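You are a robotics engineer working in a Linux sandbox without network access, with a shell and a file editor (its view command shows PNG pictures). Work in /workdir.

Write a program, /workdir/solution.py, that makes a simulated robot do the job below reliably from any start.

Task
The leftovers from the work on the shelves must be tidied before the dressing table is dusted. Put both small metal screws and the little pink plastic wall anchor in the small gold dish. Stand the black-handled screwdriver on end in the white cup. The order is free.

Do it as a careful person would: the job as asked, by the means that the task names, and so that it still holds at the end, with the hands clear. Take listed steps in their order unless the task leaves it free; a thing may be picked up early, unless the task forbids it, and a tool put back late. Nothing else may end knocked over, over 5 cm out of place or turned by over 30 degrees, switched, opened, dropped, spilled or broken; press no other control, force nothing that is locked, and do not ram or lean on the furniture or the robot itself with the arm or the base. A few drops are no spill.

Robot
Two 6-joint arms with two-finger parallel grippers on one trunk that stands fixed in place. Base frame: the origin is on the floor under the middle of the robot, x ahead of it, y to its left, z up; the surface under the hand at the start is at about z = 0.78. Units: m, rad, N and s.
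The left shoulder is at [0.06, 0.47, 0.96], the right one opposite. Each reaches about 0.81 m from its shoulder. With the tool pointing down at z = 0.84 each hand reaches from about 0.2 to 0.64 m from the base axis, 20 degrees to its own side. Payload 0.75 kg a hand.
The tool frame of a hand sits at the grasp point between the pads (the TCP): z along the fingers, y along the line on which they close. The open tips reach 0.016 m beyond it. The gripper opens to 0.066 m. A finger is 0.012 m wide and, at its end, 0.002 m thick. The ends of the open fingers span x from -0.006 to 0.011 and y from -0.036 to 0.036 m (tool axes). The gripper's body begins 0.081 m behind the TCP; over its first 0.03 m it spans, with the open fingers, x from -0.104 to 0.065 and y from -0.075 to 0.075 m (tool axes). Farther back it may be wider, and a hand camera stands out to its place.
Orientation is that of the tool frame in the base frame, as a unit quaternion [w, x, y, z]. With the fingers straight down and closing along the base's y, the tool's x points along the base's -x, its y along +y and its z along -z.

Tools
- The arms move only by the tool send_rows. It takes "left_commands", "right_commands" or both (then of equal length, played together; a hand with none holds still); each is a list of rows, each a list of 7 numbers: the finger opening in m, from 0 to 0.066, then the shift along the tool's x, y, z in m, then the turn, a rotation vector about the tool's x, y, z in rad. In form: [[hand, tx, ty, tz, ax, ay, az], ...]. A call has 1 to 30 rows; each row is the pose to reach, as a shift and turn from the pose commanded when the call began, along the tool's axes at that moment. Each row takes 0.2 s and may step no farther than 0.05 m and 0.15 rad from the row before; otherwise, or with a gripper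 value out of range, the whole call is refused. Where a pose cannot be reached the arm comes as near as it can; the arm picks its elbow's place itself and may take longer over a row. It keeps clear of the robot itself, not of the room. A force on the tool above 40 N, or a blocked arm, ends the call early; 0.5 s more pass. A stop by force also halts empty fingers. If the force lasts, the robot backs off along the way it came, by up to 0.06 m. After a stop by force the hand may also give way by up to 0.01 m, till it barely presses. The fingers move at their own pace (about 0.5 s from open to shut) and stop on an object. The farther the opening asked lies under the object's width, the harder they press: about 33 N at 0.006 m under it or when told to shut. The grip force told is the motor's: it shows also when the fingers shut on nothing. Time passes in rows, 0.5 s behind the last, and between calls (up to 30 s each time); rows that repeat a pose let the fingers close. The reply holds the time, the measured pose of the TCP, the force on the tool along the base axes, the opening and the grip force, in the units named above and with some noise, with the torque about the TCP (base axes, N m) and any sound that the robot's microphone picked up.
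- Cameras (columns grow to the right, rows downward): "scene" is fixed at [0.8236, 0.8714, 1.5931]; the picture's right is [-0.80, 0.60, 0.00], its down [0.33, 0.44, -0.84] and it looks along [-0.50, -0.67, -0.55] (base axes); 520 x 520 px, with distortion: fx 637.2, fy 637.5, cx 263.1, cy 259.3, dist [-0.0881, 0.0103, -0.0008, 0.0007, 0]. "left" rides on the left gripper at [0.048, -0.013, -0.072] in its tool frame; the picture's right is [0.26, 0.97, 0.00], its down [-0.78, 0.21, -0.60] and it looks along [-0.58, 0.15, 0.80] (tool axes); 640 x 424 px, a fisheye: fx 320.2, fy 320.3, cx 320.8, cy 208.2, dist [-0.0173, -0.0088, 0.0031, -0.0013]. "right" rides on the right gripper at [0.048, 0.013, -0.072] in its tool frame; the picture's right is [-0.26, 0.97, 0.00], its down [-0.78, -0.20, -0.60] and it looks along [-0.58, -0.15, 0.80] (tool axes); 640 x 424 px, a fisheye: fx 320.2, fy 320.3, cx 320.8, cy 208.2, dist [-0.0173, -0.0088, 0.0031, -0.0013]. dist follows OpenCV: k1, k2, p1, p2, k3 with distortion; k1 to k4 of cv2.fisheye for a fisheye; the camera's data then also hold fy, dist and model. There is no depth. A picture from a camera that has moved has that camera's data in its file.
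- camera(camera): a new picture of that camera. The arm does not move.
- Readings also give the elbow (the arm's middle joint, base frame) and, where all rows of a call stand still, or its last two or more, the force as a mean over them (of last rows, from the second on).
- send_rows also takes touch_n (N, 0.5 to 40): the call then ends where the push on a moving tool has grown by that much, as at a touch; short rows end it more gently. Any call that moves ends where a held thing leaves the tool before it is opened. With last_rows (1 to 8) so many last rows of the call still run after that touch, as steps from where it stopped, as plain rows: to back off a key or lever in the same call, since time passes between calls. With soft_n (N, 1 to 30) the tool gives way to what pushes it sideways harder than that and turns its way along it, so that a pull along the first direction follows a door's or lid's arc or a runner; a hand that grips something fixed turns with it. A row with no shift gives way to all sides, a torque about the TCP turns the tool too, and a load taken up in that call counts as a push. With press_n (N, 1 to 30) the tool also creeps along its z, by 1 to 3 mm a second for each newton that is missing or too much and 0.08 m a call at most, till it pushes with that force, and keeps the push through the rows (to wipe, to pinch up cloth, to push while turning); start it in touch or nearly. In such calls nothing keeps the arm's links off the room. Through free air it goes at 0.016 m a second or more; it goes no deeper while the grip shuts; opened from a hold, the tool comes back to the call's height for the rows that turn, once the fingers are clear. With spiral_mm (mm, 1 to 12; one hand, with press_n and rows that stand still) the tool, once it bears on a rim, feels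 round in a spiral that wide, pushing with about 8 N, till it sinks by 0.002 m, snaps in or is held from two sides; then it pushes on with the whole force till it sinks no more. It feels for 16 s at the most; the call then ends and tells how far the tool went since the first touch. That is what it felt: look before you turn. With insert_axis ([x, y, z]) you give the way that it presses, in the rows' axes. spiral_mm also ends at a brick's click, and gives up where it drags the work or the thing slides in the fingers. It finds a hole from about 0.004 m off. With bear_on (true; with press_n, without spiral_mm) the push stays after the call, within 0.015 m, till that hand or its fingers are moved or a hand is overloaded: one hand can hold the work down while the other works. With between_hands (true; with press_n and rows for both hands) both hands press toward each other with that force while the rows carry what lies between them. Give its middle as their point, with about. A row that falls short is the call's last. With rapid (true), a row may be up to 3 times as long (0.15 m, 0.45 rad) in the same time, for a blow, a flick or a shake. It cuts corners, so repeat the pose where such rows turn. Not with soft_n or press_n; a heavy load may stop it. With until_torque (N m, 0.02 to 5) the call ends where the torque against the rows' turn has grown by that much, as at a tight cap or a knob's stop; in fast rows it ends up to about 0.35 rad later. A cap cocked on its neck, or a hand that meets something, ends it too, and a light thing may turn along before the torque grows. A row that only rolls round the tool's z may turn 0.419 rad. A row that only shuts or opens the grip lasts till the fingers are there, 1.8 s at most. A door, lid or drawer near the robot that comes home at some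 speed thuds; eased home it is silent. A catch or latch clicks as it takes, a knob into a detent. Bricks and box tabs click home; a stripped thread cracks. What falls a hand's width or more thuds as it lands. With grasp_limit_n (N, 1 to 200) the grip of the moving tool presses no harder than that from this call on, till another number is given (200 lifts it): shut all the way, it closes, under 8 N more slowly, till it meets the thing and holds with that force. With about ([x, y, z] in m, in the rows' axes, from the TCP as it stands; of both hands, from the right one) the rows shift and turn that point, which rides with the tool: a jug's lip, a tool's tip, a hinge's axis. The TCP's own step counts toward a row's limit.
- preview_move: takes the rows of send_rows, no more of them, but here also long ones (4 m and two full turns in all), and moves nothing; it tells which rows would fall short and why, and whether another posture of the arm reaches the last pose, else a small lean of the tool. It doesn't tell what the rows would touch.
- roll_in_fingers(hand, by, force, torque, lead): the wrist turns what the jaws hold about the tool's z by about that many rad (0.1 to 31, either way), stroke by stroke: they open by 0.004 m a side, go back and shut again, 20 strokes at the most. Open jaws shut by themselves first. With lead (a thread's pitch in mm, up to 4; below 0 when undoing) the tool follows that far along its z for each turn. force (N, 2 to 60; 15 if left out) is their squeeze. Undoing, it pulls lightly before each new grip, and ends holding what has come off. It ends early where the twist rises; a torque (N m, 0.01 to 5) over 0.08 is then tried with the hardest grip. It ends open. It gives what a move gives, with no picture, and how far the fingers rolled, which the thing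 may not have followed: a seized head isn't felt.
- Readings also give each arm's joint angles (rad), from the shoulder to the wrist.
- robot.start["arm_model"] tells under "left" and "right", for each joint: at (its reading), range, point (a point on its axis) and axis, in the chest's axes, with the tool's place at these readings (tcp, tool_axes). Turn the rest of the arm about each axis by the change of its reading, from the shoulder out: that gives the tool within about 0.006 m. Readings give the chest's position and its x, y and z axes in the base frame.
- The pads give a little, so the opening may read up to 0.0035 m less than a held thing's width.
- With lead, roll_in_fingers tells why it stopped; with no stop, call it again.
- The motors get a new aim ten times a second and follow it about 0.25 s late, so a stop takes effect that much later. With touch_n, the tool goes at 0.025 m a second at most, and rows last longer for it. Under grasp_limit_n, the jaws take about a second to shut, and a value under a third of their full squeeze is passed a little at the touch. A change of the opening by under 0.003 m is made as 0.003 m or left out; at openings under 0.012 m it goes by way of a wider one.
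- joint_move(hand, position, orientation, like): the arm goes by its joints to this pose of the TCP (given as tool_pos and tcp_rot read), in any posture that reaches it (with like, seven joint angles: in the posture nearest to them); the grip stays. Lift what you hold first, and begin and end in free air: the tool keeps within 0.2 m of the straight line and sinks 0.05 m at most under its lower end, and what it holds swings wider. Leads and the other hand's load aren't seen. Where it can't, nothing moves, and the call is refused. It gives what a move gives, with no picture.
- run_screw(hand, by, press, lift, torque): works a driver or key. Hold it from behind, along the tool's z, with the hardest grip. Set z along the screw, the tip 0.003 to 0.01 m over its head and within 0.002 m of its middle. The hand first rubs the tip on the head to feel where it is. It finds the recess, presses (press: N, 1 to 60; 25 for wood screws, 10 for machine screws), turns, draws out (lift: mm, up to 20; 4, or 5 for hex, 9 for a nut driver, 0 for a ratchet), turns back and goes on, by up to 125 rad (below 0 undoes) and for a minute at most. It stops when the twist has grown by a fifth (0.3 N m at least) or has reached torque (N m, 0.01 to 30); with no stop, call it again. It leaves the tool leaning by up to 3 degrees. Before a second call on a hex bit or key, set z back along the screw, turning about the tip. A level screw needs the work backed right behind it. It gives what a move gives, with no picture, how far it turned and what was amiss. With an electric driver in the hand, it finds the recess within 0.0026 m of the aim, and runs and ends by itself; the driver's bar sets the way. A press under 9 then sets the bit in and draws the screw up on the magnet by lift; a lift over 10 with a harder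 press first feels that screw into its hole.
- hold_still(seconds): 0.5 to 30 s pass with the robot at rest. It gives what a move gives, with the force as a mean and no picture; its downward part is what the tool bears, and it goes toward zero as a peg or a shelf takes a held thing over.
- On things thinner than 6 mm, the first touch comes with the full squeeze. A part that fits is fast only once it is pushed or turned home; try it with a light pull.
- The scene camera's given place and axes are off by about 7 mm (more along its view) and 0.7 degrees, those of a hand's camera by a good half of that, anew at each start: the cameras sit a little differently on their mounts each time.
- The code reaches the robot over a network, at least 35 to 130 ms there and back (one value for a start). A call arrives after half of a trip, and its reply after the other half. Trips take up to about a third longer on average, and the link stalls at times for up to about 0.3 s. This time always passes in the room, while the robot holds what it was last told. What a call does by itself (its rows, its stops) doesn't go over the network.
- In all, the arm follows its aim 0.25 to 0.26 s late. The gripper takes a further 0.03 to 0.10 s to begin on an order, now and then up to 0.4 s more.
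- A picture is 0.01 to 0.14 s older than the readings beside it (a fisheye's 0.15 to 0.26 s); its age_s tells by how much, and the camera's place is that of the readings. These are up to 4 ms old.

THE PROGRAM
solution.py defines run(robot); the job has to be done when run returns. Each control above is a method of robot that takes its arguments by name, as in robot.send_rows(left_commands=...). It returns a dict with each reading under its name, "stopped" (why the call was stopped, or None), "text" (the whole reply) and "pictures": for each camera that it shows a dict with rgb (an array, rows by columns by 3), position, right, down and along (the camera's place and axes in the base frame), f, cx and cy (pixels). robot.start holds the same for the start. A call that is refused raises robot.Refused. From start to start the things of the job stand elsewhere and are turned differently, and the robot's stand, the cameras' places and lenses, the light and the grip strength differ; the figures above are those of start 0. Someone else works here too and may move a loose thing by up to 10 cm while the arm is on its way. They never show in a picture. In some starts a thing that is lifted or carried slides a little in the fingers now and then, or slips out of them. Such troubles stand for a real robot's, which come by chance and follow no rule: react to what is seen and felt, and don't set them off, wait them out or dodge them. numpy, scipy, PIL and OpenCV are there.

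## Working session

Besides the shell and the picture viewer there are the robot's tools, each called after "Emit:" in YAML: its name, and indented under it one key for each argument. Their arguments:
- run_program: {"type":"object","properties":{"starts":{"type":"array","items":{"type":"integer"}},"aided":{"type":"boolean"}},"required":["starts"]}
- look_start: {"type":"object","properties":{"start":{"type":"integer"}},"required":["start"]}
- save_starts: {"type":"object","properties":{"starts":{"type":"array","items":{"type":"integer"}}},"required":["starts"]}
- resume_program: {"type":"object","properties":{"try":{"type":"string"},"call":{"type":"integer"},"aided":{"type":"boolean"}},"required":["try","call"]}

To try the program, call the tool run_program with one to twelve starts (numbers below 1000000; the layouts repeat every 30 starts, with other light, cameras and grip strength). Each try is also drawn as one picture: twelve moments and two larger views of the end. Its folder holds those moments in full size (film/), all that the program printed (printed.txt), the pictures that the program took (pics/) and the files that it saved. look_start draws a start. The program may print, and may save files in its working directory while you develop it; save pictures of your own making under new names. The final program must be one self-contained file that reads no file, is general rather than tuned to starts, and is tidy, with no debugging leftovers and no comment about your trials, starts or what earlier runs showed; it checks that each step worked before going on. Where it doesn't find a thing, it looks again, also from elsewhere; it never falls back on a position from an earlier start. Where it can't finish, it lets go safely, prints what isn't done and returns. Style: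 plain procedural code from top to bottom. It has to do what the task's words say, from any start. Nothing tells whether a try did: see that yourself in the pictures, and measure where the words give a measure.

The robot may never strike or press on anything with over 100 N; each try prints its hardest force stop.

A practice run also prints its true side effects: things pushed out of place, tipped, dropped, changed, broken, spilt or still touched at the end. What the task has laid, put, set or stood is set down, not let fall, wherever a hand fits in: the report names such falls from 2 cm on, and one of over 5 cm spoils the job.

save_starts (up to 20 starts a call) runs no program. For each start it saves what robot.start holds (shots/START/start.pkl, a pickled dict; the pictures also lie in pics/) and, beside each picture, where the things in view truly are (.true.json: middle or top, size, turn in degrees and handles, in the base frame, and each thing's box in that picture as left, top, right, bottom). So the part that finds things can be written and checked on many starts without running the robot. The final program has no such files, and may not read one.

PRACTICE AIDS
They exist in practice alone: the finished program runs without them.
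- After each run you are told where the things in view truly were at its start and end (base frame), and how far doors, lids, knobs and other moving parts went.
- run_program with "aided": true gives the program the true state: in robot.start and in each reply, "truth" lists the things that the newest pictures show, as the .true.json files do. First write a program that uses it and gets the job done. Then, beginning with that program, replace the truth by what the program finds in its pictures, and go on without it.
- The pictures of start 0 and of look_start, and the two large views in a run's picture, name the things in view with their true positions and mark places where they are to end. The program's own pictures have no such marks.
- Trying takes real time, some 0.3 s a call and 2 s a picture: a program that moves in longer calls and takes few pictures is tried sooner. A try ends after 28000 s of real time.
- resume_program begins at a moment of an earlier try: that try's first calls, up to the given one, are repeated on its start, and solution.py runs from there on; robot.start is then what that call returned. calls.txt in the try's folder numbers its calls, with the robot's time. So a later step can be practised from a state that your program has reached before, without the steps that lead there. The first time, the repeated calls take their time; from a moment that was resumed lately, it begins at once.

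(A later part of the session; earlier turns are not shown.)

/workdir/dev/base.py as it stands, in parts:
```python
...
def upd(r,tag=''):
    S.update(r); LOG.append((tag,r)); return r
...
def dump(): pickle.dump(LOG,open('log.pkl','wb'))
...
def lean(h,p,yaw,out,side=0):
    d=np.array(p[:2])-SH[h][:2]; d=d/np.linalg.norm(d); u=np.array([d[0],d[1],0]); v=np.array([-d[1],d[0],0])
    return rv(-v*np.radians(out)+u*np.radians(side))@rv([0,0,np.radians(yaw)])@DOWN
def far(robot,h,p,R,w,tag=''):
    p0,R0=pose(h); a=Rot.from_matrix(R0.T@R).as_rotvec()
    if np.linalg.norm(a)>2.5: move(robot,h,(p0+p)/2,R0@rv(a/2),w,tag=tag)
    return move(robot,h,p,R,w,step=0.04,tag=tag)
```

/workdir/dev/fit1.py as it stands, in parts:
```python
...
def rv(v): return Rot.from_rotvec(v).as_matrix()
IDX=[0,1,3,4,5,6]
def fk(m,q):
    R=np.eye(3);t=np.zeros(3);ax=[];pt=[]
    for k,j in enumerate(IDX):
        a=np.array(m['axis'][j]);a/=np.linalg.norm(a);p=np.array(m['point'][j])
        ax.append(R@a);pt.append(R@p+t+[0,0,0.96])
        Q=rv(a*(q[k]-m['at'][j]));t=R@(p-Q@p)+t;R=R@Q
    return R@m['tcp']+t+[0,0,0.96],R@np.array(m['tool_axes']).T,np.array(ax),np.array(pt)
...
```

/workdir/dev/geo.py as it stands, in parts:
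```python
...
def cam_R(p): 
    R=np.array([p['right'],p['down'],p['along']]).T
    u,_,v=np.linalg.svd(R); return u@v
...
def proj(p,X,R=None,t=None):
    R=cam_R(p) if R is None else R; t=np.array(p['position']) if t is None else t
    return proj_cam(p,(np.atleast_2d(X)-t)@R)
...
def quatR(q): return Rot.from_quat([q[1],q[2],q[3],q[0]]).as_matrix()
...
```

View /workdir/view/m.png

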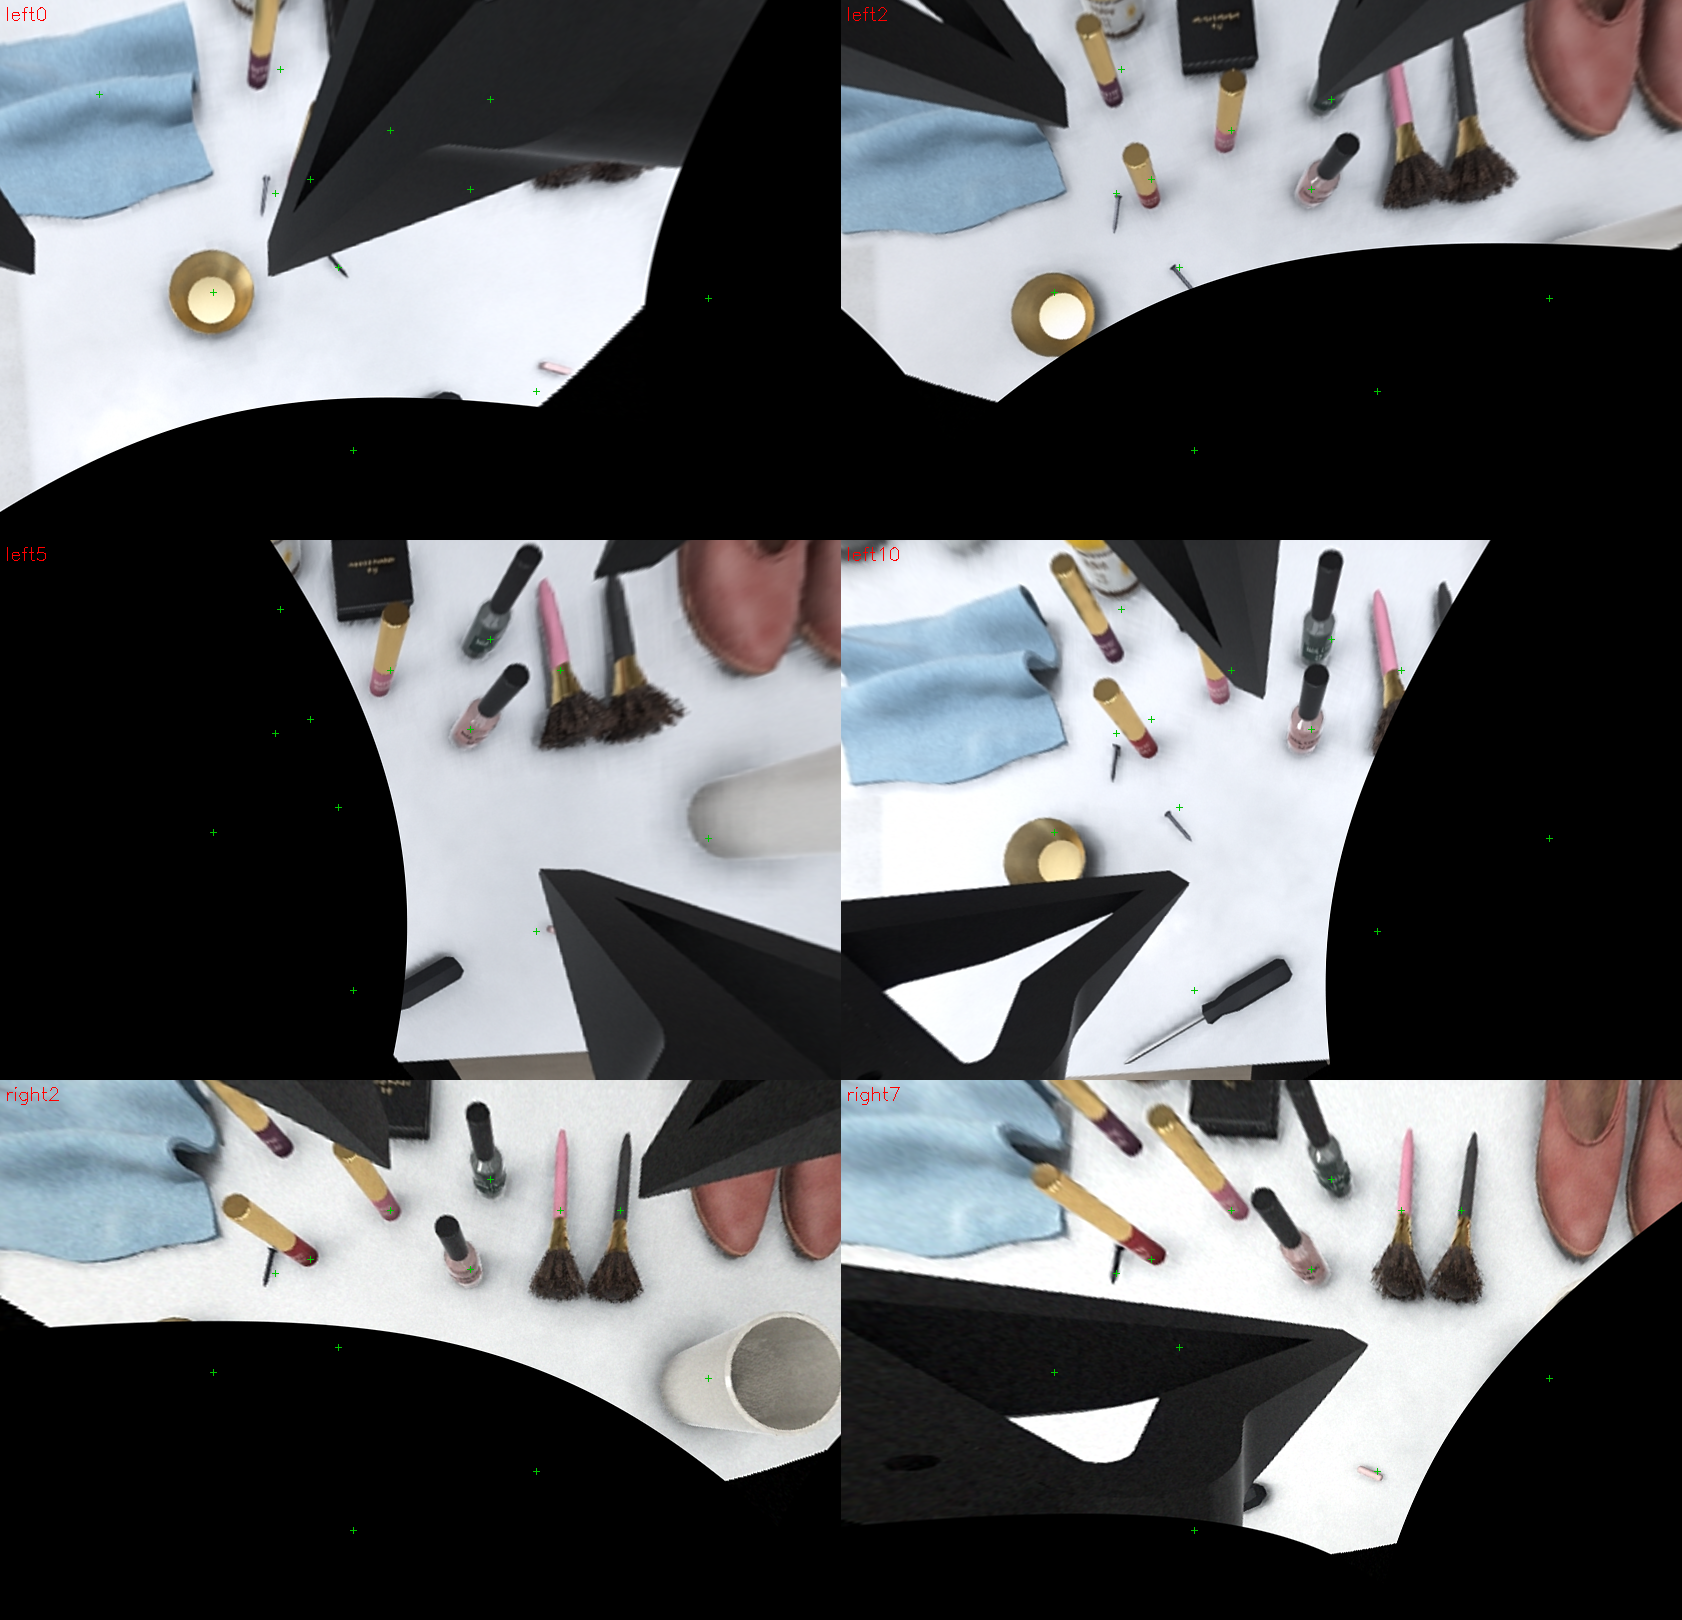

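```bash
cd /workdir; cat >> dev/geo.py <<'E'
def rays(p,uv):
    uv=np.atleast_2d(np.asarray(uv,float));d=p['dist']
    x=(uv[:,0]-p['cx'])/p['f'];y=(uv[:,1]-p['cy'])/p['fy'];r=np.hypot(x,y)+1e-12;th=r.copy()
    for _ in range(8):
        t2=th*th; th=r/(1+t2*(d[0]+t2*(d[1]+t2*(d[2]+t2*d[3]))))
    return np.c_[np.sin(th)*x/r,np.sin(th)*y/r,np.cos(th)]
E
cat > dev/ba.py <<'E'
import sys; sys.path.insert(0,'dev')
from fit1 import *
import cv2,itertools
from scipy import ndimage as ndi
sift=cv2.SIFT_create(1500,contrastThreshold=0.02)
def load(run,h):
    L=pickle.load(open(f'runs/{run}/log.pkl','rb'));am=L[0][1]['arm_model'][h];V=[];truth={}
    for tag,r in L:
        if h+'_tool_pos' in r: last=r
        if h in r['pictures'] and tag!='start':
            p=r['pictures'][h];q=np.array(last[h+'_joint angles'])[IDX]
            t,R,ax,pt=fk(am,q)
            F=np.array(last[h+'_force']);T=np.array(last[h+'_ft_torque'])
            tau=np.array([a@(np.cross(t-o,F)+T) for a,o in zip(ax,pt)])
            V.append(dict(p=p,q=q,ax=ax,pt=pt,R=cam_R(p),t=np.array(p['position']),tcp=np.array(last[h+'_tool_pos']),Rt=quatR(last[h+'_tcp_rot']),tau=tau,tag=tag))
        for o in r.get('truth',[]): truth[(o['name'],tuple(o['centre']))]=o
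    return V,list(truth.values())
def feats(V):
    mx=np.max([cv2.GaussianBlur(v['p']['rgb'].max(2),(0,0),1.5) for v in V],0)
    mask=ndi.binary_erosion(mx>110,iterations=6).astype(np.uint8)*255
    for v in V:
        kp,d=sift.detectAndCompute(cv2.cvtColor(v['p']['rgb'],cv2.COLOR_RGB2GRAY),mask)
        v['uv']=np.array([k.pt for k in kp])-0.25;v['d']=np.sqrt(d/d.sum(1,keepdims=True));v['ray']=rays(v['p'],v['uv'])
    M=[]
    for i,j in itertools.combinations(range(len(V)),2):
        a,b=V[i],V[j]
        S=a['d']@b['d'].T;D=np.sqrt(np.maximum(2-2*S,0));k=D.argmin(1);srt=np.sort(D,1)
        ok=(srt[:,0]<0.8*srt[:,1])&(D.argmin(0)[k]==np.arange(len(k)))
        for m in np.where(ok)[0]: M.append((i,j,*a['ray'][m],*b['ray'][k[m]]))
    return np.array(M)
def epi(M,Rs,ts):
    i=M[:,0].astype(int);j=M[:,1].astype(int)
    a=np.einsum('nij,nj->ni',Rs[i],M[:,2:5]);b=np.einsum('nij,nj->ni',Rs[j],M[:,5:8]);d=ts[j]-ts[i]
    n1=np.cross(d,a);n2=np.cross(d,b)
    return 320*np.einsum('ni,ni->n',n1,b)/np.sqrt((n1**2).sum(1)+(n2**2).sum(1))
def landmarks(V,truth,Rs,ts,gate):
    out=[]
    for k,v in enumerate(V):
        g=v['p']['rgb'].astype(np.float32);gr=g.mean(2)
        bh=cv2.morphologyEx(cv2.GaussianBlur(gr,(0,0),0.7),cv2.MORPH_BLACKHAT,np.ones((13,13)))
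        red=cv2.GaussianBlur(g[...,0]-g[...,1],(0,0),1);red=red-cv2.blur(red,(31,31))
        for o in truth:
            if o['name'] not in('wood screw','wall anchor'): continue
            uv=proj(v['p'],o['centre'],Rs[k],ts[k])[0]
            m=(bh>45) if o['name']=='wood screw' else (red>10)
            n,lab,st,ce=cv2.connectedComponentsWithStats(m.astype(np.uint8))
            best=None
            for c in range(1,n):
                if st[c,4]<25 or st[c,4]>700 or np.linalg.norm(ce[c]-uv)>gate: continue
                yy,xx=np.where(lab==c)
                if xx.min()<3 or yy.min()<3 or gr[max(0,yy.min()-6):yy.max()+6,max(0,xx.min()-6):xx.max()+6][[0,-1]].min()<110 or gr[max(0,yy.min()-6):yy.max()+6,max(0,xx.min()-6):xx.max()+6][:,[0,-1]].min()<110: continue
                r=rays(v['p'],np.c_[xx,yy])@Rs[k].T;X=ts[k]+r*((0.783-ts[k][2])/r[:,2:3])
                u=np.linalg.svd(X-X.mean(0),full_matrices=False)[2][0];s=(X-X.mean(0))@u
                if abs(np.ptp(s)/o['size'][0]-0.97)>0.2: continue
                if abs(u@[np.cos(np.radians(o['yaw'])),np.sin(np.radians(o['yaw'])),0])<0.97: continue
                best=X.mean(0)+u*(s.min()+s.max())/2
            if best is not None:
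                r=(best-ts[k])@Rs[k];out.append((k,*(r/np.linalg.norm(r)),*o['centre'][:2],0.783))
    return np.array(out)
def lres(Lm,Rs,ts):
    k=Lm[:,0].astype(int);d=Lm[:,4:7]-ts[k];d=np.einsum('nji,nj->ni',Rs[k],d);d/=np.linalg.norm(d,axis=1,keepdims=True)
    return 320*(d-Lm[:,1:4]).ravel()
def model(V,x,per=None):
    Rs=[];ts=[]
    for k,v in enumerate(V):
        R=v['R']@rv(x[6:9]);t=v['t']+v['Rt']@x[9:12]
        dq=x[:6]+(0 if per is None else per[k])
        for j in range(5,-1,-1):
            Q=rv(v['ax'][j]*dq[j]);R=Q@R;t=v['pt'][j]+Q@(t-v['pt'][j])
        Rs.append(R);ts.append(t)
    return np.array(Rs),np.array(ts)
def free(V,x):
    x=x.reshape(-1,6)
    return np.array([rv(a[:3])@v['R'] for a,v in zip(x,V)]),np.array([a[3:]+v['t'] for a,v in zip(x,V)])
if __name__=='__main__':
  res={}
  for run in sys.argv[1:]:
    for h in('left','right'):
        V,truth=load(run,h);M=feats(V)
        x=np.zeros(12);pr=np.r_[[0.05]*6,[0.007]*3,[0.004]*3]
        M=M[np.abs(epi(M,*model(V,x)))<50]
        for sc in(10,3,1):
            x=least_squares(lambda x:np.r_[epi(M,*model(V,x)),x/pr],x,loss='cauchy',f_scale=sc,x_scale=pr).x
        e=epi(M,*model(V,x));print(run,h,len(M),'median',np.median(np.abs(e)).round(2),'dq',np.degrees(x[:6]),'mount',np.degrees(x[6:9]),x[9:]*1000)
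        M=M[np.abs(e)<12]
        Rs,ts=model(V,x);Lm=landmarks(V,truth,Rs,ts,40)
        y=np.concatenate([np.r_[Rot.from_matrix(R@v['R'].T).as_rotvec(),t-v['t']] for R,t,v in zip(Rs,ts,V)]);y0=y.copy();pf=np.tile([0.05]*3+[0.02]*3,len(V))
        for sc in(3,0.7):
            y=least_squares(lambda y:np.r_[epi(M,*free(V,y)),lres(Lm,*free(V,y)),(y-y0)/pf],y,loss='cauchy',f_scale=sc,x_scale=pf,max_nfev=40).x
        Rs,ts=free(V,y);e=epi(M,Rs,ts);print('  free median',np.median(np.abs(e)).round(2),len(Lm),'lm',np.median(np.abs(lres(Lm,Rs,ts))).round(2))
        for k,(v,a) in enumerate(zip(V,y.reshape(-1,6))):
            rel=v['t']-v['tcp'];v['Rtrue']=Rs[k];v['ttrue']=ts[k];v['n']=int((((M[:,0]==k)|(M[:,1]==k))&(np.abs(e)<1)).sum())
            if run==sys.argv[1]: print('  ',v['tag'],v['n'],'rot',np.degrees(a[:3]),'tcp',1000*(a[3:]+rel-rv(a[:3])@rel),'tau',v['tau'])
        res[run,h]=V
  pickle.dump(res,open('dev/ba.pkl','wb'))
E
time python3 dev/ba.py 004_start5 004_start4 004_start8
```

```text
004_start5 left 5235 median 0.69 dq [ 0.   0.2  0.1 -2.2 -0.7 -4.1] mount [ 0.2 -0.3 -0. ] [-1.2 -1.2  1.9]
  free median 0.49 19 lm 0.16
   left0 535 rot [ 1.3 -1.7 -4.9] tcp [ 0.6 -1.9 -1.9] tau [ 0.1 -0.2 -4.8  0.2 -3.   0.1]
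   left1 385 rot [ 1.4 -1.7 -4.3] tcp [ 2.  -7.4  0.1] tau [-1.   2.   5.6 -0.3  3.5 -0. ]
   left2 322 rot [ 2.4 -1.9 -4.3] tcp [ 3.3 -6.9  2. ] tau [-0.1  2.5  6.3 -0.1  4.8  0. ]
   left3 309 rot [ 1.7 -0.9 -4.6] tcp [ 1.9 -3.1  0.4] tau [-0.1 -0.6 -5.5  0.1 -4.5  0. ]
   left4 426 rot [ 1.7 -1.6 -4.9] tcp [-1.7 -3.2 -1.9] tau [-0.1 -0.6 -5.5  0.1 -3.6  0. ]
   left5 324 rot [ 2.7 -2.9 -4.5] tcp [-0.5 -6.4 -1. ] tau [-0.3  1.6  5.6 -0.2  4.  -0. ]
   left6 131 rot [ 3.1 -1.8 -4.5] tcp [ 1.  -2.4  2.4] tau [0.  3.4 6.8 0.1 4.7 0. ]
   left7 679 rot [ 2.9 -1.  -4.7] tcp [-0.7 -6.1  0.5] tau [ 1.1  0.3 -4.9 -0.5 -4.2  0. ]
   left8 457 rot [ 1.1 -3.1 -4.3] tcp [-1.9 -3.8 -3.1] tau [-1.4 -0.3 -5.3  0.6 -3.7  0. ]
   left9 302 rot [ 1.3 -2.2 -4.6] tcp [ 1.4 -6.2 -0.8] tau [-0.3  1.6  5.5 -0.1  3.2 -0. ]
   left10 267 rot [ 2.2 -3.8 -4.6] tcp [ 0.1 -6.  -0.9] tau [-0.9 -2.6 -1.9 -0.1 -0.2  0.1]
   left11 236 rot [ 2.1 -4.  -4.6] tcp [-1.1 -8.6 -1.6] tau [-0.3 -2.7 -2.8 -0.1 -0.9 -0. ]
   left12 604 rot [ 1.1 -1.5 -5. ] tcp [ 0.9 -0.9 -0.4] tau [ 0.1 -0.2 -4.4  0.2 -3.3  0.1]
   left13 231 rot [ 0.9 -0.4 -5. ] tcp [ 0.1 -2.2 -0.3] tau [-0.2  1.1  4.9 -0.   2.4  0. ]
   left14 443 rot [ 3.6 -4.  -4.4] tcp [-5.  -7.7 -1.9] tau [-1.   0.7 -3.6 -0.1 -1.8  0.1]
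   left15 567 rot [ 1.4 -1.9 -4.8] tcp [ 1.1 -2.  -3.3] tau [ 0.5  0.9  4.6  0.1  2.4 -0. ]
004_start5 right 4645 median 0.74 dq [-0.   0.3 -0.2 -0.9 -0.2 -1.6] mount [-0.4 -0.1 -0.1] [ 2.8 -0.8  1. ]
  free median 0.49 16 lm 0.11
   right0 489 rot [-0.7 -0.7  2.3] tcp [-0.3 -1.7 -1.5] tau [-0.3  1.2  4.9 -0.3  3.1 -0. ]
   right1 382 rot [-0.5 -0.9  2.2] tcp [-1.1 -1.8 -1.8] tau [-0.2  2.2  5.9 -0.   3.8 -0. ]
   right2 353 rot [-0.9 -1.4  1.9] tcp [-2.1 -0.6 -4.8] tau [0.1 2.7 6.7 0.  5.  0. ]
   right3 295 rot [-0.8 -0.8  2.2] tcp [-2.  -1.3 -3.4] tau [-0.4 -0.5 -5.9  0.  -4.9  0.1]
   right4 348 rot [-0.3 -1.2  2.3] tcp [-0.5 -1.7 -4.1] tau [-0.1 -0.8 -5.9  0.1 -3.7  0. ]
   right5 295 rot [-0.2 -1.5  2.2] tcp [ 0.7 -1.6 -3.3] tau [-0.6  1.   5.4 -0.2  4.1  0. ]
   right6 89 rot [-0.2 -0.9  1.8] tcp [-0.9 -0.4 -3. ] tau [-0.1  2.5  6.4  0.1  4.6  0.1]
   right7 611 rot [-0.6 -0.9  2.4] tcp [ 0.  -1.  -1.7] tau [ 1.2  0.  -5.2 -0.5 -4.4  0. ]
   right8 401 rot [-0.2 -1.6  1.8] tcp [-2.  -1.7 -5.1] tau [-1.3 -0.4 -5.1  0.6 -3.5  0. ]
   right9 311 rot [-0.5 -1.1  2.3] tcp [-2.7 -1.  -4. ] tau [-0.1  1.4  5.6  0.   3.4 -0. ]
   right10 198 rot [-1.  -1.2  2.1] tcp [-3.4  1.7 -2.3] tau [-0.3 -2.9 -2.3  0.  -0.4  0. ]
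   right11 192 rot [-0.8 -1.9  2.1] tcp [-3.9 -0.9 -4. ] tau [-0.2 -3.3 -3.  -0.1 -0.8 -0. ]
   right12 473 rot [-0.6 -0.8  2.4] tcp [-0.3 -1.6 -2.7] tau [-0.5 -0.2 -5.2 -0.1 -3.9  0.1]
   right13 108 rot [-0.  -0.8  2.5] tcp [ 0.1 -2.6 -2.9] tau [-0.2  1.5  5.4  0.   2.5  0.1]
   right14 313 rot [-0.9 -1.9  1.9] tcp [-1.2 -0.8 -3.4] tau [-0.2  0.4 -3.9  0.  -1.8  0. ]
   right15 472 rot [-0.7 -1.   2.3] tcp [-0.9 -2.1 -3.5] tau [ 0.2  1.4  5.  -0.1  2.3 -0.1]
004_start4 left 5463 median 0.65 dq [-0.   0.2 -0.2 -0.1 -0.1 -5. ] mount [-0.3  0.2  0.1] [ 3.2  0.9 -1.7]
  free median 0.46 23 lm 0.22
004_start4 right 6038 median 0.54 dq [ 0.   0.2 -0.3 -1.5 -0.3  0.3] mount [-0.2  0.   0.4] [-0.5  1.2 -3.1]
  free median 0.39 20 lm 0.21
004_start8 left 4741 median 0.59 dq [-0.  -0.  -0.1  2.9  1.1  3.1] mount [-0.1  0.6 -0.2] [-4.6  5.4  7.8]
  free median 0.41 24 lm 0.3
004_start8 right 5604 median 0.6 dq [-0.   0.1  0.2 -1.5  1.7 -0.3] mount [-0.3 -0.1 -0.1] [ 2.7 -1.4  1.9]
  free median 0.42 30 lm 0.27
real	0m54.200s
user	1m41.450s
sys	0m1.188s
```

```bash
cd /workdir; cat > dev/ba2.py <<'E'
import sys; sys.path.insert(0,'dev')
from ba import *
np.set_printoptions(precision=2)
res=pickle.load(open('dev/ba.pkl','rb'))
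def grav(v):
    com=v['tcp']+v['Rt']@[-0.01,0,-0.12]
    return np.array([a@np.cross(com-o,[0,0,-1.]) for a,o in zip(v['ax'],v['pt'])])
for (run,h),V in res.items():
    M=feats(V);Rs=np.array([v['Rtrue'] for v in V]);ts=np.array([v['ttrue'] for v in V])
    M=M[np.abs(epi(M,Rs,ts))<2];rms=lambda e:np.sqrt(np.mean(e**2)).round(3)
    _,truth=load(run,h);Lm=landmarks(V,truth,Rs,ts,10)
    print(run,h,'free',rms(epi(M,Rs,ts)))
    G=np.array([grav(v) for v in V]);T=np.array([v['tau'] for v in V])
    mt=np.mean([v['Rt'].T@(v['t']-v['tcp']) for v in V],0);mR=Rot.from_matrix([v['Rt'].T@v['R'] for v in V]).mean().as_matrix()
    V2=[dict(v,t=v['tcp']+v['Rt']@mt,R=v['Rt']@mR) for v in V]
    for name,VV,B in(('rep',V,[]),('tcp',V2,[]),('rep+g',V,[G*5]),('rep+sg',V,[np.tanh(G/0.005)]),('rep+g+sg',V,[G*5,np.tanh(G/0.005)]),('rep+tau',V,[np.tanh(T/0.2)])):
        pr=np.r_[[0.005]*3,[0.05]*3,[0.007]*3,[0.004]*3,[0.01]*6*len(B)]
        per=lambda x:sum((b*x[12+6*i:18+6*i] for i,b in enumerate(B)),np.zeros((len(V),6)))
        x=least_squares(lambda x:np.r_[epi(M,*model(VV,x,per(x))),x/pr*3],0*pr,loss='soft_l1',x_scale=pr).x
        R1,t1=model(VV,x,per(x));k=Lm[:,0].astype(int);r=np.einsum('nij,nj->ni',R1[k],Lm[:,1:4]);X=t1[k]+r*((0.783-t1[k][:,2:])/r[:,2:]);d=(X-Lm[:,4:7])[:,:2]*1000
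        print('  ',name,rms(epi(M,R1,t1)),'lm',d.mean(0),d.std(0),np.degrees(x[:6]),x[9:12]*1000,np.degrees(x[12:]))
E
time python3 dev/ba2.py
```

```text
004_start5 left free 0.728
   rep 1.112 lm [5.41 5.78] [0.85 1.85] [-0.    0.08  0.13 -2.22 -0.67 -4.16] [-1.46 -1.28  1.5 ] []
   tcp 1.091 lm [7.63 7.93] [1.59 2.15] [-0.    0.02  0.09 -2.41 -0.53 -4.22] [-2.57 -0.74  1.83] []
   rep+g 1.088 lm [4.23 6.95] [0.92 1.76] [-0.   -0.09  0.05 -2.22 -0.55 -4.17] [-1.53 -1.28  0.65] [-0.    0.08  0.12  0.13 -0.44 -0.02]
   rep+sg 1.111 lm [4.88 6.26] [1.   1.55] [-0.    0.03  0.03 -2.22 -0.64 -4.16] [-1.52 -1.24  1.43] [-0.    0.13  0.12  0.03 -0.02 -0.04]
   rep+g+sg 1.079 lm [4.52 7.  ] [0.91 2.19] [-0.   -0.05  0.01 -2.24 -0.52 -4.19] [-1.63 -1.28  0.53] [ 0.    0.12  0.2   0.01 -0.47  0.    0.   -0.32  0.05  0.02 -0.04 -0.03]
   rep+tau 1.028 lm [4.36 6.47] [0.91 1.68] [ 0.    0.05  0.28 -2.2  -0.67 -4.15] [-1.44 -1.13  1.19] [ 0.   -0.03  0.05 -0.04 -0.03  0.01]
004_start5 right free 0.687
   rep 0.795 lm [ 5.4  -1.27] [1.41 0.76] [-0.    0.18 -0.16 -0.95 -0.26 -1.59] [ 2.66 -0.47  0.85] []
   tcp 1.048 lm [ 4.44 -4.2 ] [1.09 2.7 ] [-0.    0.42 -0.17 -0.93 -0.17 -1.63] [ 1.67 -0.61  1.96] []
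   rep+g 0.795 lm [ 4.97 -1.82] [1.4  0.68] [ 0.   -0.02 -0.07 -0.96 -0.23 -1.59] [ 2.58 -0.44  0.39] [ 0.    0.07 -0.   -0.09 -0.09 -0.04]
   rep+sg 0.792 lm [ 5.57 -1.28] [1.36 0.86] [-0.    0.04 -0.03 -0.95 -0.35 -1.58] [ 2.68 -0.53  0.65] [ 0.    0.22 -0.14 -0.03  0.01 -0.05]
   rep+g+sg 0.792 lm [ 5.2  -1.58] [1.45 0.63] [ 0.   -0.01 -0.03 -0.96 -0.31 -1.58] [ 2.58 -0.51  0.27] [-0.    0.07  0.07 -0.03 -0.17 -0.   -0.   -0.02 -0.12 -0.03  0.   -0.05]
   rep+tau 0.797 lm [ 5.51 -0.63] [1.63 0.58] [-0.    0.07 -0.11 -0.94 -0.24 -1.6 ] [ 2.6  -0.46  0.54] [ 0.01 -0.02  0.03  0.02 -0.02  0.05]
004_start4 left free 0.708
   rep 0.79 lm [2.4  1.65] [0.56 1.41] [-0.    0.01 -0.04 -0.11 -0.1  -5.  ] [ 3.16  1.06 -1.57] []
   tcp 1.021 lm [1.77 3.92] [1.2  1.88] [ 0.   -0.04  0.05 -0.26 -0.03 -5.05] [ 2.25  1.17 -0.16] []
   rep+g 0.786 lm [1.67 3.2 ] [0.77 1.65] [-0.   -0.08 -0.02 -0.12 -0.09 -5.01] [ 2.87  1.01 -1.31] [ 0.    0.06  0.05  0.27  0.04 -0.04]
   rep+sg 0.788 lm [2.54 1.79] [0.63 1.46] [-0.    0.01  0.   -0.11 -0.21 -5.  ] [ 3.11  1.1  -1.57] [-0.    0.03  0.01 -0.02  0.02 -0.07]
   rep+g+sg 0.783 lm [1.68 3.28] [0.79 1.67] [ 0.   -0.03  0.01 -0.11 -0.18 -5.01] [ 2.88  1.06 -1.36] [ 0.    0.08  0.04  0.55  0.02 -0.   -0.   -0.12  0.05 -0.05  0.02 -0.04]
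   rep+tau 0.789 lm [2.52 1.55] [0.51 1.4 ] [ 0.    0.03 -0.12 -0.12 -0.03 -5.  ] [ 3.14  1.03 -1.49] [ 0.01 -0.   -0.01 -0.01  0.02 -0.09]
004_start4 right free 0.651
   rep 0.775 lm [ 6.38 -2.94] [0.39 1.16] [ 0.    0.15 -0.31 -1.51 -0.28  0.45] [-0.43  1.18 -3.11] []
   tcp 1.051 lm [ 4.81 -8.02] [1.52 2.61] [-0.    0.77 -0.49 -1.42  0.03  0.6 ] [-1.9   1.01 -2.36] []
   rep+g 0.767 lm [ 6.18 -2.39] [0.64 1.05] [ 0.    0.07 -0.   -1.51 -0.18  0.42] [-0.28  1.17 -4.08] [ 0.    0.02 -0.23 -0.13 -0.12  0.04]
   rep+sg 0.768 lm [ 6.34 -2.86] [0.41 1.14] [-0.    0.03 -0.05 -1.51 -0.16  0.42] [-0.37  1.15 -3.43] [ 0.    0.17 -0.36 -0.   -0.05  0.03]
   rep+g+sg 0.762 lm [ 6.11 -2.34] [0.67 1.05] [ 0.    0.02 -0.02 -1.5  -0.09  0.42] [-0.19  1.13 -4.24] [-0.    0.02 -0.21  0.03 -0.14 -0.    0.    0.11 -0.09 -0.02 -0.03  0.05]
   rep+tau 0.773 lm [ 6.24 -3.16] [0.47 1.22] [ 0.    0.17 -0.26 -1.5  -0.35  0.49] [-0.3   1.17 -3.15] [-0.01  0.01  0.01  0.   -0.02  0.01]
004_start8 left free 0.67
   rep 1.15 lm [-10.62  -6.52] [0.75 0.78] [-0.    0.01 -0.12  2.91  1.09  3.42] [-4.91  5.46  7.43] []
   tcp 1.309 lm [-12.08  -4.29] [1.33 1.3 ] [ 0.    0.1  -0.01  2.75  1.08  3.4 ] [-5.54  4.61  8.63] []
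   rep+g 1.15 lm [-11.08  -6.09] [0.7  0.78] [ 0.   -0.04 -0.    2.92  1.16  3.43] [-4.89  5.41  6.76] [ 0.    0.04 -0.07  0.   -0.14 -0.01]
   rep+sg 1.15 lm [-10.45  -6.71] [0.72 0.79] [-0.    0.   -0.02  2.91  1.07  3.42] [-4.86  5.5   7.24] [-0.    0.01 -0.1  -0.02 -0.02 -0.03]
   rep+g+sg 1.149 lm [-10.92  -6.53] [0.56 0.84] [-0.   -0.03  0.    2.92  1.13  3.43] [-4.79  5.46  6.59] [ 0.    0.05 -0.06  0.12 -0.19  0.   -0.   -0.13  0.01 -0.03 -0.01 -0.02]
   rep+tau 1.151 lm [-11.03  -5.97] [0.88 0.77] [ 0.    0.02 -0.02  2.91  1.04  3.41] [-4.79  5.5   7.09] [-0.01 -0.02  0.06 -0.01 -0.05  0.  ]
004_start8 right free 0.648
   rep 0.813 lm [-4.55 -5.86] [0.72 1.53] [ 0.    0.05  0.21 -1.54  1.66 -0.34] [ 2.79 -1.43  1.85] []
   tcp 1.011 lm [-3.3  -6.67] [1.08 1.95] [ 0.    0.04  0.25 -1.65  1.6  -0.38] [ 2.   -1.56  1.92] []
   rep+g 0.809 lm [-4.39 -5.7 ] [0.81 1.65] [ 0.    0.28  0.13 -1.52  1.67 -0.32] [ 2.9  -1.42  1.88] [-0.   -0.05 -0.02  0.06 -0.03 -0.09]
   rep+sg 0.808 lm [-4.65 -6.1 ] [0.86 1.62] [ 0.    0.01  0.04 -1.53  1.58 -0.32] [ 2.82 -1.46  1.71] [-0.    0.05  0.26 -0.   -0.04 -0.09]
   rep+g+sg 0.803 lm [-4.31 -5.79] [0.99 1.79] [-0.    0.05  0.03 -1.51  1.57 -0.31] [ 2.97 -1.45  1.83] [ 0.   -0.07 -0.01  0.04 -0.   -0.   -0.    0.32  0.14 -0.01 -0.03 -0.09]
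   rep+tau 0.796 lm [-4.65 -6.03] [0.79 1.59] [ 0.    0.12  0.12 -1.52  1.72 -0.35] [ 2.7  -1.35  2.07] [ 0.01  0.02 -0.04  0.    0.04  0.04]
real	0m14.427s
user	0m24.950s
sys	0m0.844s
```

```bash
cd /workdir; cat > dev/e3.py <<'E'
IDX=[0,1,3,4,5,6]
def fk(m,q):
    R=np.eye(3);t=np.zeros(3)
    for k,j in enumerate(IDX):
        a=np.array(m['axis'][j]);a/=np.linalg.norm(a);p=np.array(m['point'][j])
        Q=rv(a*(q[k]-m['at'][j]));t=R@(p-Q@p)+t;R=R@Q
    u,_,v=np.linalg.svd(R@np.array(m['tool_axes']).T)
    return R@m['tcp']+t+[0,0,0.96],u@v
def run(robot):
    upd(robot.start,'start');out=[]
    import io,contextlib
    with contextlib.redirect_stdout(io.StringIO()):
      for h,sg in(('left',1),('right',-1)):
        m=robot.start['arm_model'][h]
        for p,o in(((0.40,0.22*sg,0.96),5),((0.46,0.06*sg,0.96),25)):
            if h=='left': far(robot,'right',[0.25,-0.42,1.08],lean('right',[0.25,-0.42,1.08],30,0),0.066)
            else: far(robot,'left',[0.25,0.42,1.08],lean('left',[0.25,0.42,1.08],-30,0),0.066)
            far(robot,h,np.array(p),lean(h,p,-30*sg,o),0.066)
            q=np.array(S[h+'_joint angles'])[IDX];qc=q.copy();D=[]
            for st in [0.005]*8+[-0.005]*16+[0.005]*14:
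                p0,R0=fk(m,qc);qc=qc+st*np.array([1,1,1,1.5,1.5,1.5]);p1,R1=fk(m,qc)
                r=upd(robot.send_rows(**{h+'_commands':[[0.066,*map(float,R0.T@(p1-p0)),*map(float,Rot.from_matrix(R0.T@R1).as_rotvec())]]}))
                D.append(np.r_[qc-q,np.array(r[h+'_joint angles'])[IDX]-q])
            out.append(np.array(D))
    pickle.dump(out,open('play.pkl','wb'))
E
cat dev/base.py dev/e3.py > solution.py
```

```text
(no output)
```

Emit:
run_program:
  starts: [4,8]

```text
start 4: the program ran to its end; ended at 130 s after 160 calls; force stops 0; side effects: none; picture: runs/005_start4/film.png
truly, at the start (base frame, m): wood screw middle [0.292, 0.061, 0.784], turned 76.0 degrees; gilt dish middle [0.433, 0.255, 0.792], turned -7.0 degrees; wood screw middle [0.426, -0.024, 0.784], turned -121.0 degrees; wall anchor middle [0.359, 0.007, 0.783], turned 44.0 degrees; screwdriver middle [0.413, -0.152, 0.79], turned -80.0 degrees; brush cup middle [0.314, -0.243, 0.833], turned 154.0 degrees; polish cap middle [0.53, -0.03, 0.821], turned 90.0 degrees; lipstick cap middle [0.54, 0.13, 0.83], turned 90.0 degrees; makeup brush middle [0.59, -0.18, 0.796], turned 176.0 degrees; makeup brush middle [0.59, -0.12, 0.796], turned -180.0 degrees; nail polish middle [0.53, -0.03, 0.805], turned 90.0 degrees; lipstick middle [0.54, 0.13, 0.814], turned 90.0 degrees; lipstick cap middle [0.59, 0.05, 0.83], turned 90.0 degrees; polish cap middle [0.62, -0.05, 0.821], turned 110.0 degrees; lipstick middle [0.59, 0.05, 0.814], turned 90.0 degrees; nail polish middle [0.62, -0.05, 0.805], turned 110.0 degrees
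truly, at the end (base frame, m): wood screw middle [0.292, 0.061, 0.784], turned 76.0 degrees; gilt dish middle [0.433, 0.255, 0.792], turned -7.0 degrees; wood screw middle [0.426, -0.024, 0.784], turned -121.0 degrees; wall anchor middle [0.359, 0.007, 0.783], turned 44.0 degrees; screwdriver middle [0.413, -0.152, 0.79], turned -80.0 degrees; brush cup middle [0.314, -0.243, 0.833], turned 154.0 degrees; polish cap middle [0.53, -0.03, 0.821], turned 90.0 degrees; nail polish middle [0.53, -0.03, 0.805], turned 90.0 degrees; makeup brush middle [0.59, -0.12, 0.796], turned -180.0 degrees; polish cap middle [0.62, -0.05, 0.821], turned 110.0 degrees; lipstick cap middle [0.59, 0.05, 0.83], turned 90.0 degrees; makeup brush middle [0.59, -0.18, 0.796], turned 176.0 degrees; lipstick middle [0.59, 0.05, 0.814], turned 90.0 degrees; nail polish middle [0.62, -0.05, 0.805], turned 110.0 degrees; lipstick cap middle [0.54, 0.13, 0.83], turned 90.0 degrees; lipstick middle [0.54, 0.13, 0.814], turned 90.0 degrees
truly, parts that move: middle table drawer slides from 0 (shut) to 330 (open) mm: 0 at the start, 0 to 0 on the way, 0 at the end

start 8: the program ran to its end; ended at 139 s after 160 calls; force stops 0; side effects: none; picture: runs/005_start8/film.png
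truly, at the start (base frame, m): wood screw middle [0.401, 0.005, 0.784], turned 81.0 degrees; gilt dish middle [0.476, 0.098, 0.792], turned -12.0 degrees; wood screw middle [0.443, -0.007, 0.784], turned 68.0 degrees; wall anchor middle [0.34, -0.027, 0.783], turned -35.0 degrees; screwdriver middle [0.38, -0.083, 0.79], turned -168.0 degrees; brush cup middle [0.476, -0.324, 0.833], turned -4.0 degrees; polish cap middle [0.58, -0.03, 0.821], turned 90.0 degrees; nail polish middle [0.58, -0.03, 0.805], turned 90.0 degrees; makeup brush middle [0.64, -0.18, 0.796], turned 176.0 degrees; makeup brush middle [0.64, -0.12, 0.796], turned -180.0 degrees; lipstick cap middle [0.59, 0.13, 0.83], turned 90.0 degrees; lipstick middle [0.59, 0.13, 0.814], turned 90.0 degrees; polish cap middle [0.67, -0.05, 0.821], turned 110.0 degrees; middle table drawer middle [0.469, -0.051, 0.671], slid to 0.0 (shut 0.0, open 0.33); lipstick cap middle [0.64, 0.05, 0.83], turned 90.0 degrees
truly, at the end (base frame, m): wood screw middle [0.401, 0.005, 0.784], turned 81.0 degrees; gilt dish middle [0.476, 0.098, 0.792], turned -12.0 degrees; wood screw middle [0.443, -0.007, 0.784], turned 68.0 degrees; wall anchor middle [0.34, -0.027, 0.783], turned -35.0 degrees; screwdriver middle [0.38, -0.083, 0.79], turned -168.0 degrees; brush cup middle [0.476, -0.324, 0.833], turned -4.0 degrees; polish cap middle [0.58, -0.03, 0.821], turned 90.0 degrees; nail polish middle [0.58, -0.03, 0.805], turned 90.0 degrees; makeup brush middle [0.64, -0.12, 0.796], turned -180.0 degrees; makeup brush middle [0.64, -0.18, 0.796], turned 176.0 degrees; lipstick cap middle [0.64, 0.05, 0.83], turned 90.0 degrees; polish cap middle [0.67, -0.05, 0.821], turned 110.0 degrees; middle table drawer middle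 [0.469, -0.051, 0.671], slid to 0.0 (shut 0.0, open 0.33); lipstick cap middle [0.59, 0.13, 0.83], turned 90.0 degrees; lipstick middle [0.64, 0.05, 0.814], turned 90.0 degrees; nail polish middle [0.67, -0.05, 0.805], turned 110.0 degrees
truly, parts that move: middle table drawer slides from 0 (shut) to 330 (open) mm: 0 at the start, 0 to 0 on the way, 0 at the end
```

```bash
cd /workdir; python3 - <<'E'
import pickle,numpy as np,cv2
np.set_printoptions(precision=1,suppress=True,linewidth=170)
im=np.full((260,1560,3),255,np.uint8)
cols=[(255,0,0),(0,150,0),(0,0,255),(0,0,0),(255,0,255),(0,200,200),(128,128,128),(200,200,0)]
n=0
for run in('005_start4','005_start8'):
    for D in pickle.load(open(f'runs/{run}/play.pkl','rb')):
        s=(D[:,:6]-D[:,6:])*1000
        up=s[-4:].mean(0);dn=s[20:24].mean(0)
        print(run,'half play mrad',(up-dn)/2,'sd',s[-4:].std(0))
        for j in range(6):
            pts=np.c_[130+260*j+D[:,j]*2000,130-(D[:,6+j]-D[:,6+j].mean())*2000].astype(np.int32)
            cv2.polylines(im,[pts],False,cols[n],1)
        n+=1
cv2.imwrite('view/m.png',im)
E
```

```text
005_start4 half play mrad [ 3.4 18.6  6.4  3.5  6.   3.1] sd [1.6 1.8 2.  2.1 2.  2.9]
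005_start4 half play mrad [ 3.5 21.   7.   1.1  2.4  4. ] sd [2.2 1.2 1.5 4.  1.4 4.6]
005_start4 half play mrad [ 1.5 16.5  7.9  4.5  2.8  1.9] sd [0.8 1.8 1.6 0.6 2.2 1.7]
005_start4 half play mrad [ 3.6 17.8  8.7  3.1  3.2  5.4] sd [0.8 2.1 1.9 1.8 3.3 3.1]
005_start8 half play mrad [ 2.5 16.8  7.5  3.6  6.1  0.9] sd [1.2 1.8 2.2 1.5 2.  3.8]
005_start8 half play mrad [ 2.8 19.1 10.1  1.9  3.2  4.1] sd [1.  1.  1.7 3.5 1.8 4.3]
005_start8 half play mrad [ 2.8 16.5  7.4  1.7  2.1  4.6] sd [1.3 1.3 1.7 3.4 1.6 4.3]
005_start8 half play mrad [ 1.8 19.8  5.2  3.6  2.1  1.6] sd [0.8 1.9 2.4 2.4 3.6 4. ]
```

View /workdir/view/m.png

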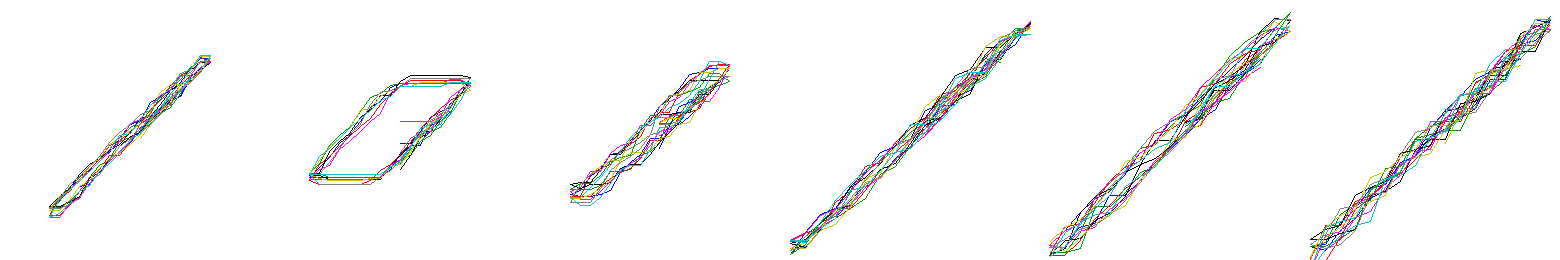

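```bash
cd /workdir; cat > dev/tips.py <<'E'
import sys; sys.path.insert(0,'dev')
from geo import *
import cv2
ims=[]
for run in('004_start5','004_start8'):
    L=pickle.load(open(f'runs/{run}/log.pkl','rb'))
    for h in('left','right'):
        P=[r['pictures'][h] for t,r in L if h in r['pictures']]
        med=np.percentile([p['rgb'] for p in P],80,axis=0).astype(np.uint8)
        s=L[0][1];R=quatR(s[h+'_tcp_rot']);p=s['pictures'][h]
        for sy in(-1,1):
            X=np.array([[x,sy*y,0.016] for x in(-0.006,0.006) for y in(0.033,0.035)]+[[0,sy*0.033,0]])@R.T+s[h+'_tool_pos'];uv=proj(p,X);c=uv[:4].mean(0).astype(int)
            im=cv2.resize(med[c[1]-40:c[1]+56,c[0]-48:c[0]+48,::-1],None,fx=4,fy=4,interpolation=cv2.INTER_CUBIC);im=(255*(im/255.)**0.55).astype(np.uint8)
            for u in uv: cv2.circle(im,tuple(((u-c+[48,40]+0.5)*4).astype(int)),2,(0,0,255),-1)
            ims.append(im)
cv2.imwrite('view/m.png',np.vstack([np.hstack(ims[:4]),np.hstack(ims[4:])]))
rows=[]
for name in('wall anchor','wood screw'):
    T=[]
    for i in range(40):
        s=pickle.load(open(f'shots/{i}/start.pkl','rb'))
        for c in('left','right'):
            for t in json.load(open(f'shots/{i}/pics/000_{c}.true.json'))['things']:
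                if t['name']==name and 'box' in t:
                    b=t['box'];x,y=(b[0]+b[2])//2,(b[1]+b[3])//2
                    if 24<x<616 and 24<y<400: T.append(cv2.resize(s['pictures'][c]['rgb'][y-24:y+24,x-24:x+24,::-1],None,fx=2,fy=2,interpolation=cv2.INTER_CUBIC))
    T=T[:48];rows+=[np.hstack(T[k:k+16]) for k in range(0,len(T)-15,16)]
cv2.imwrite('view/m2.png',np.vstack(rows))
E
python3 dev/tips.py
```

```text
(no output)
```

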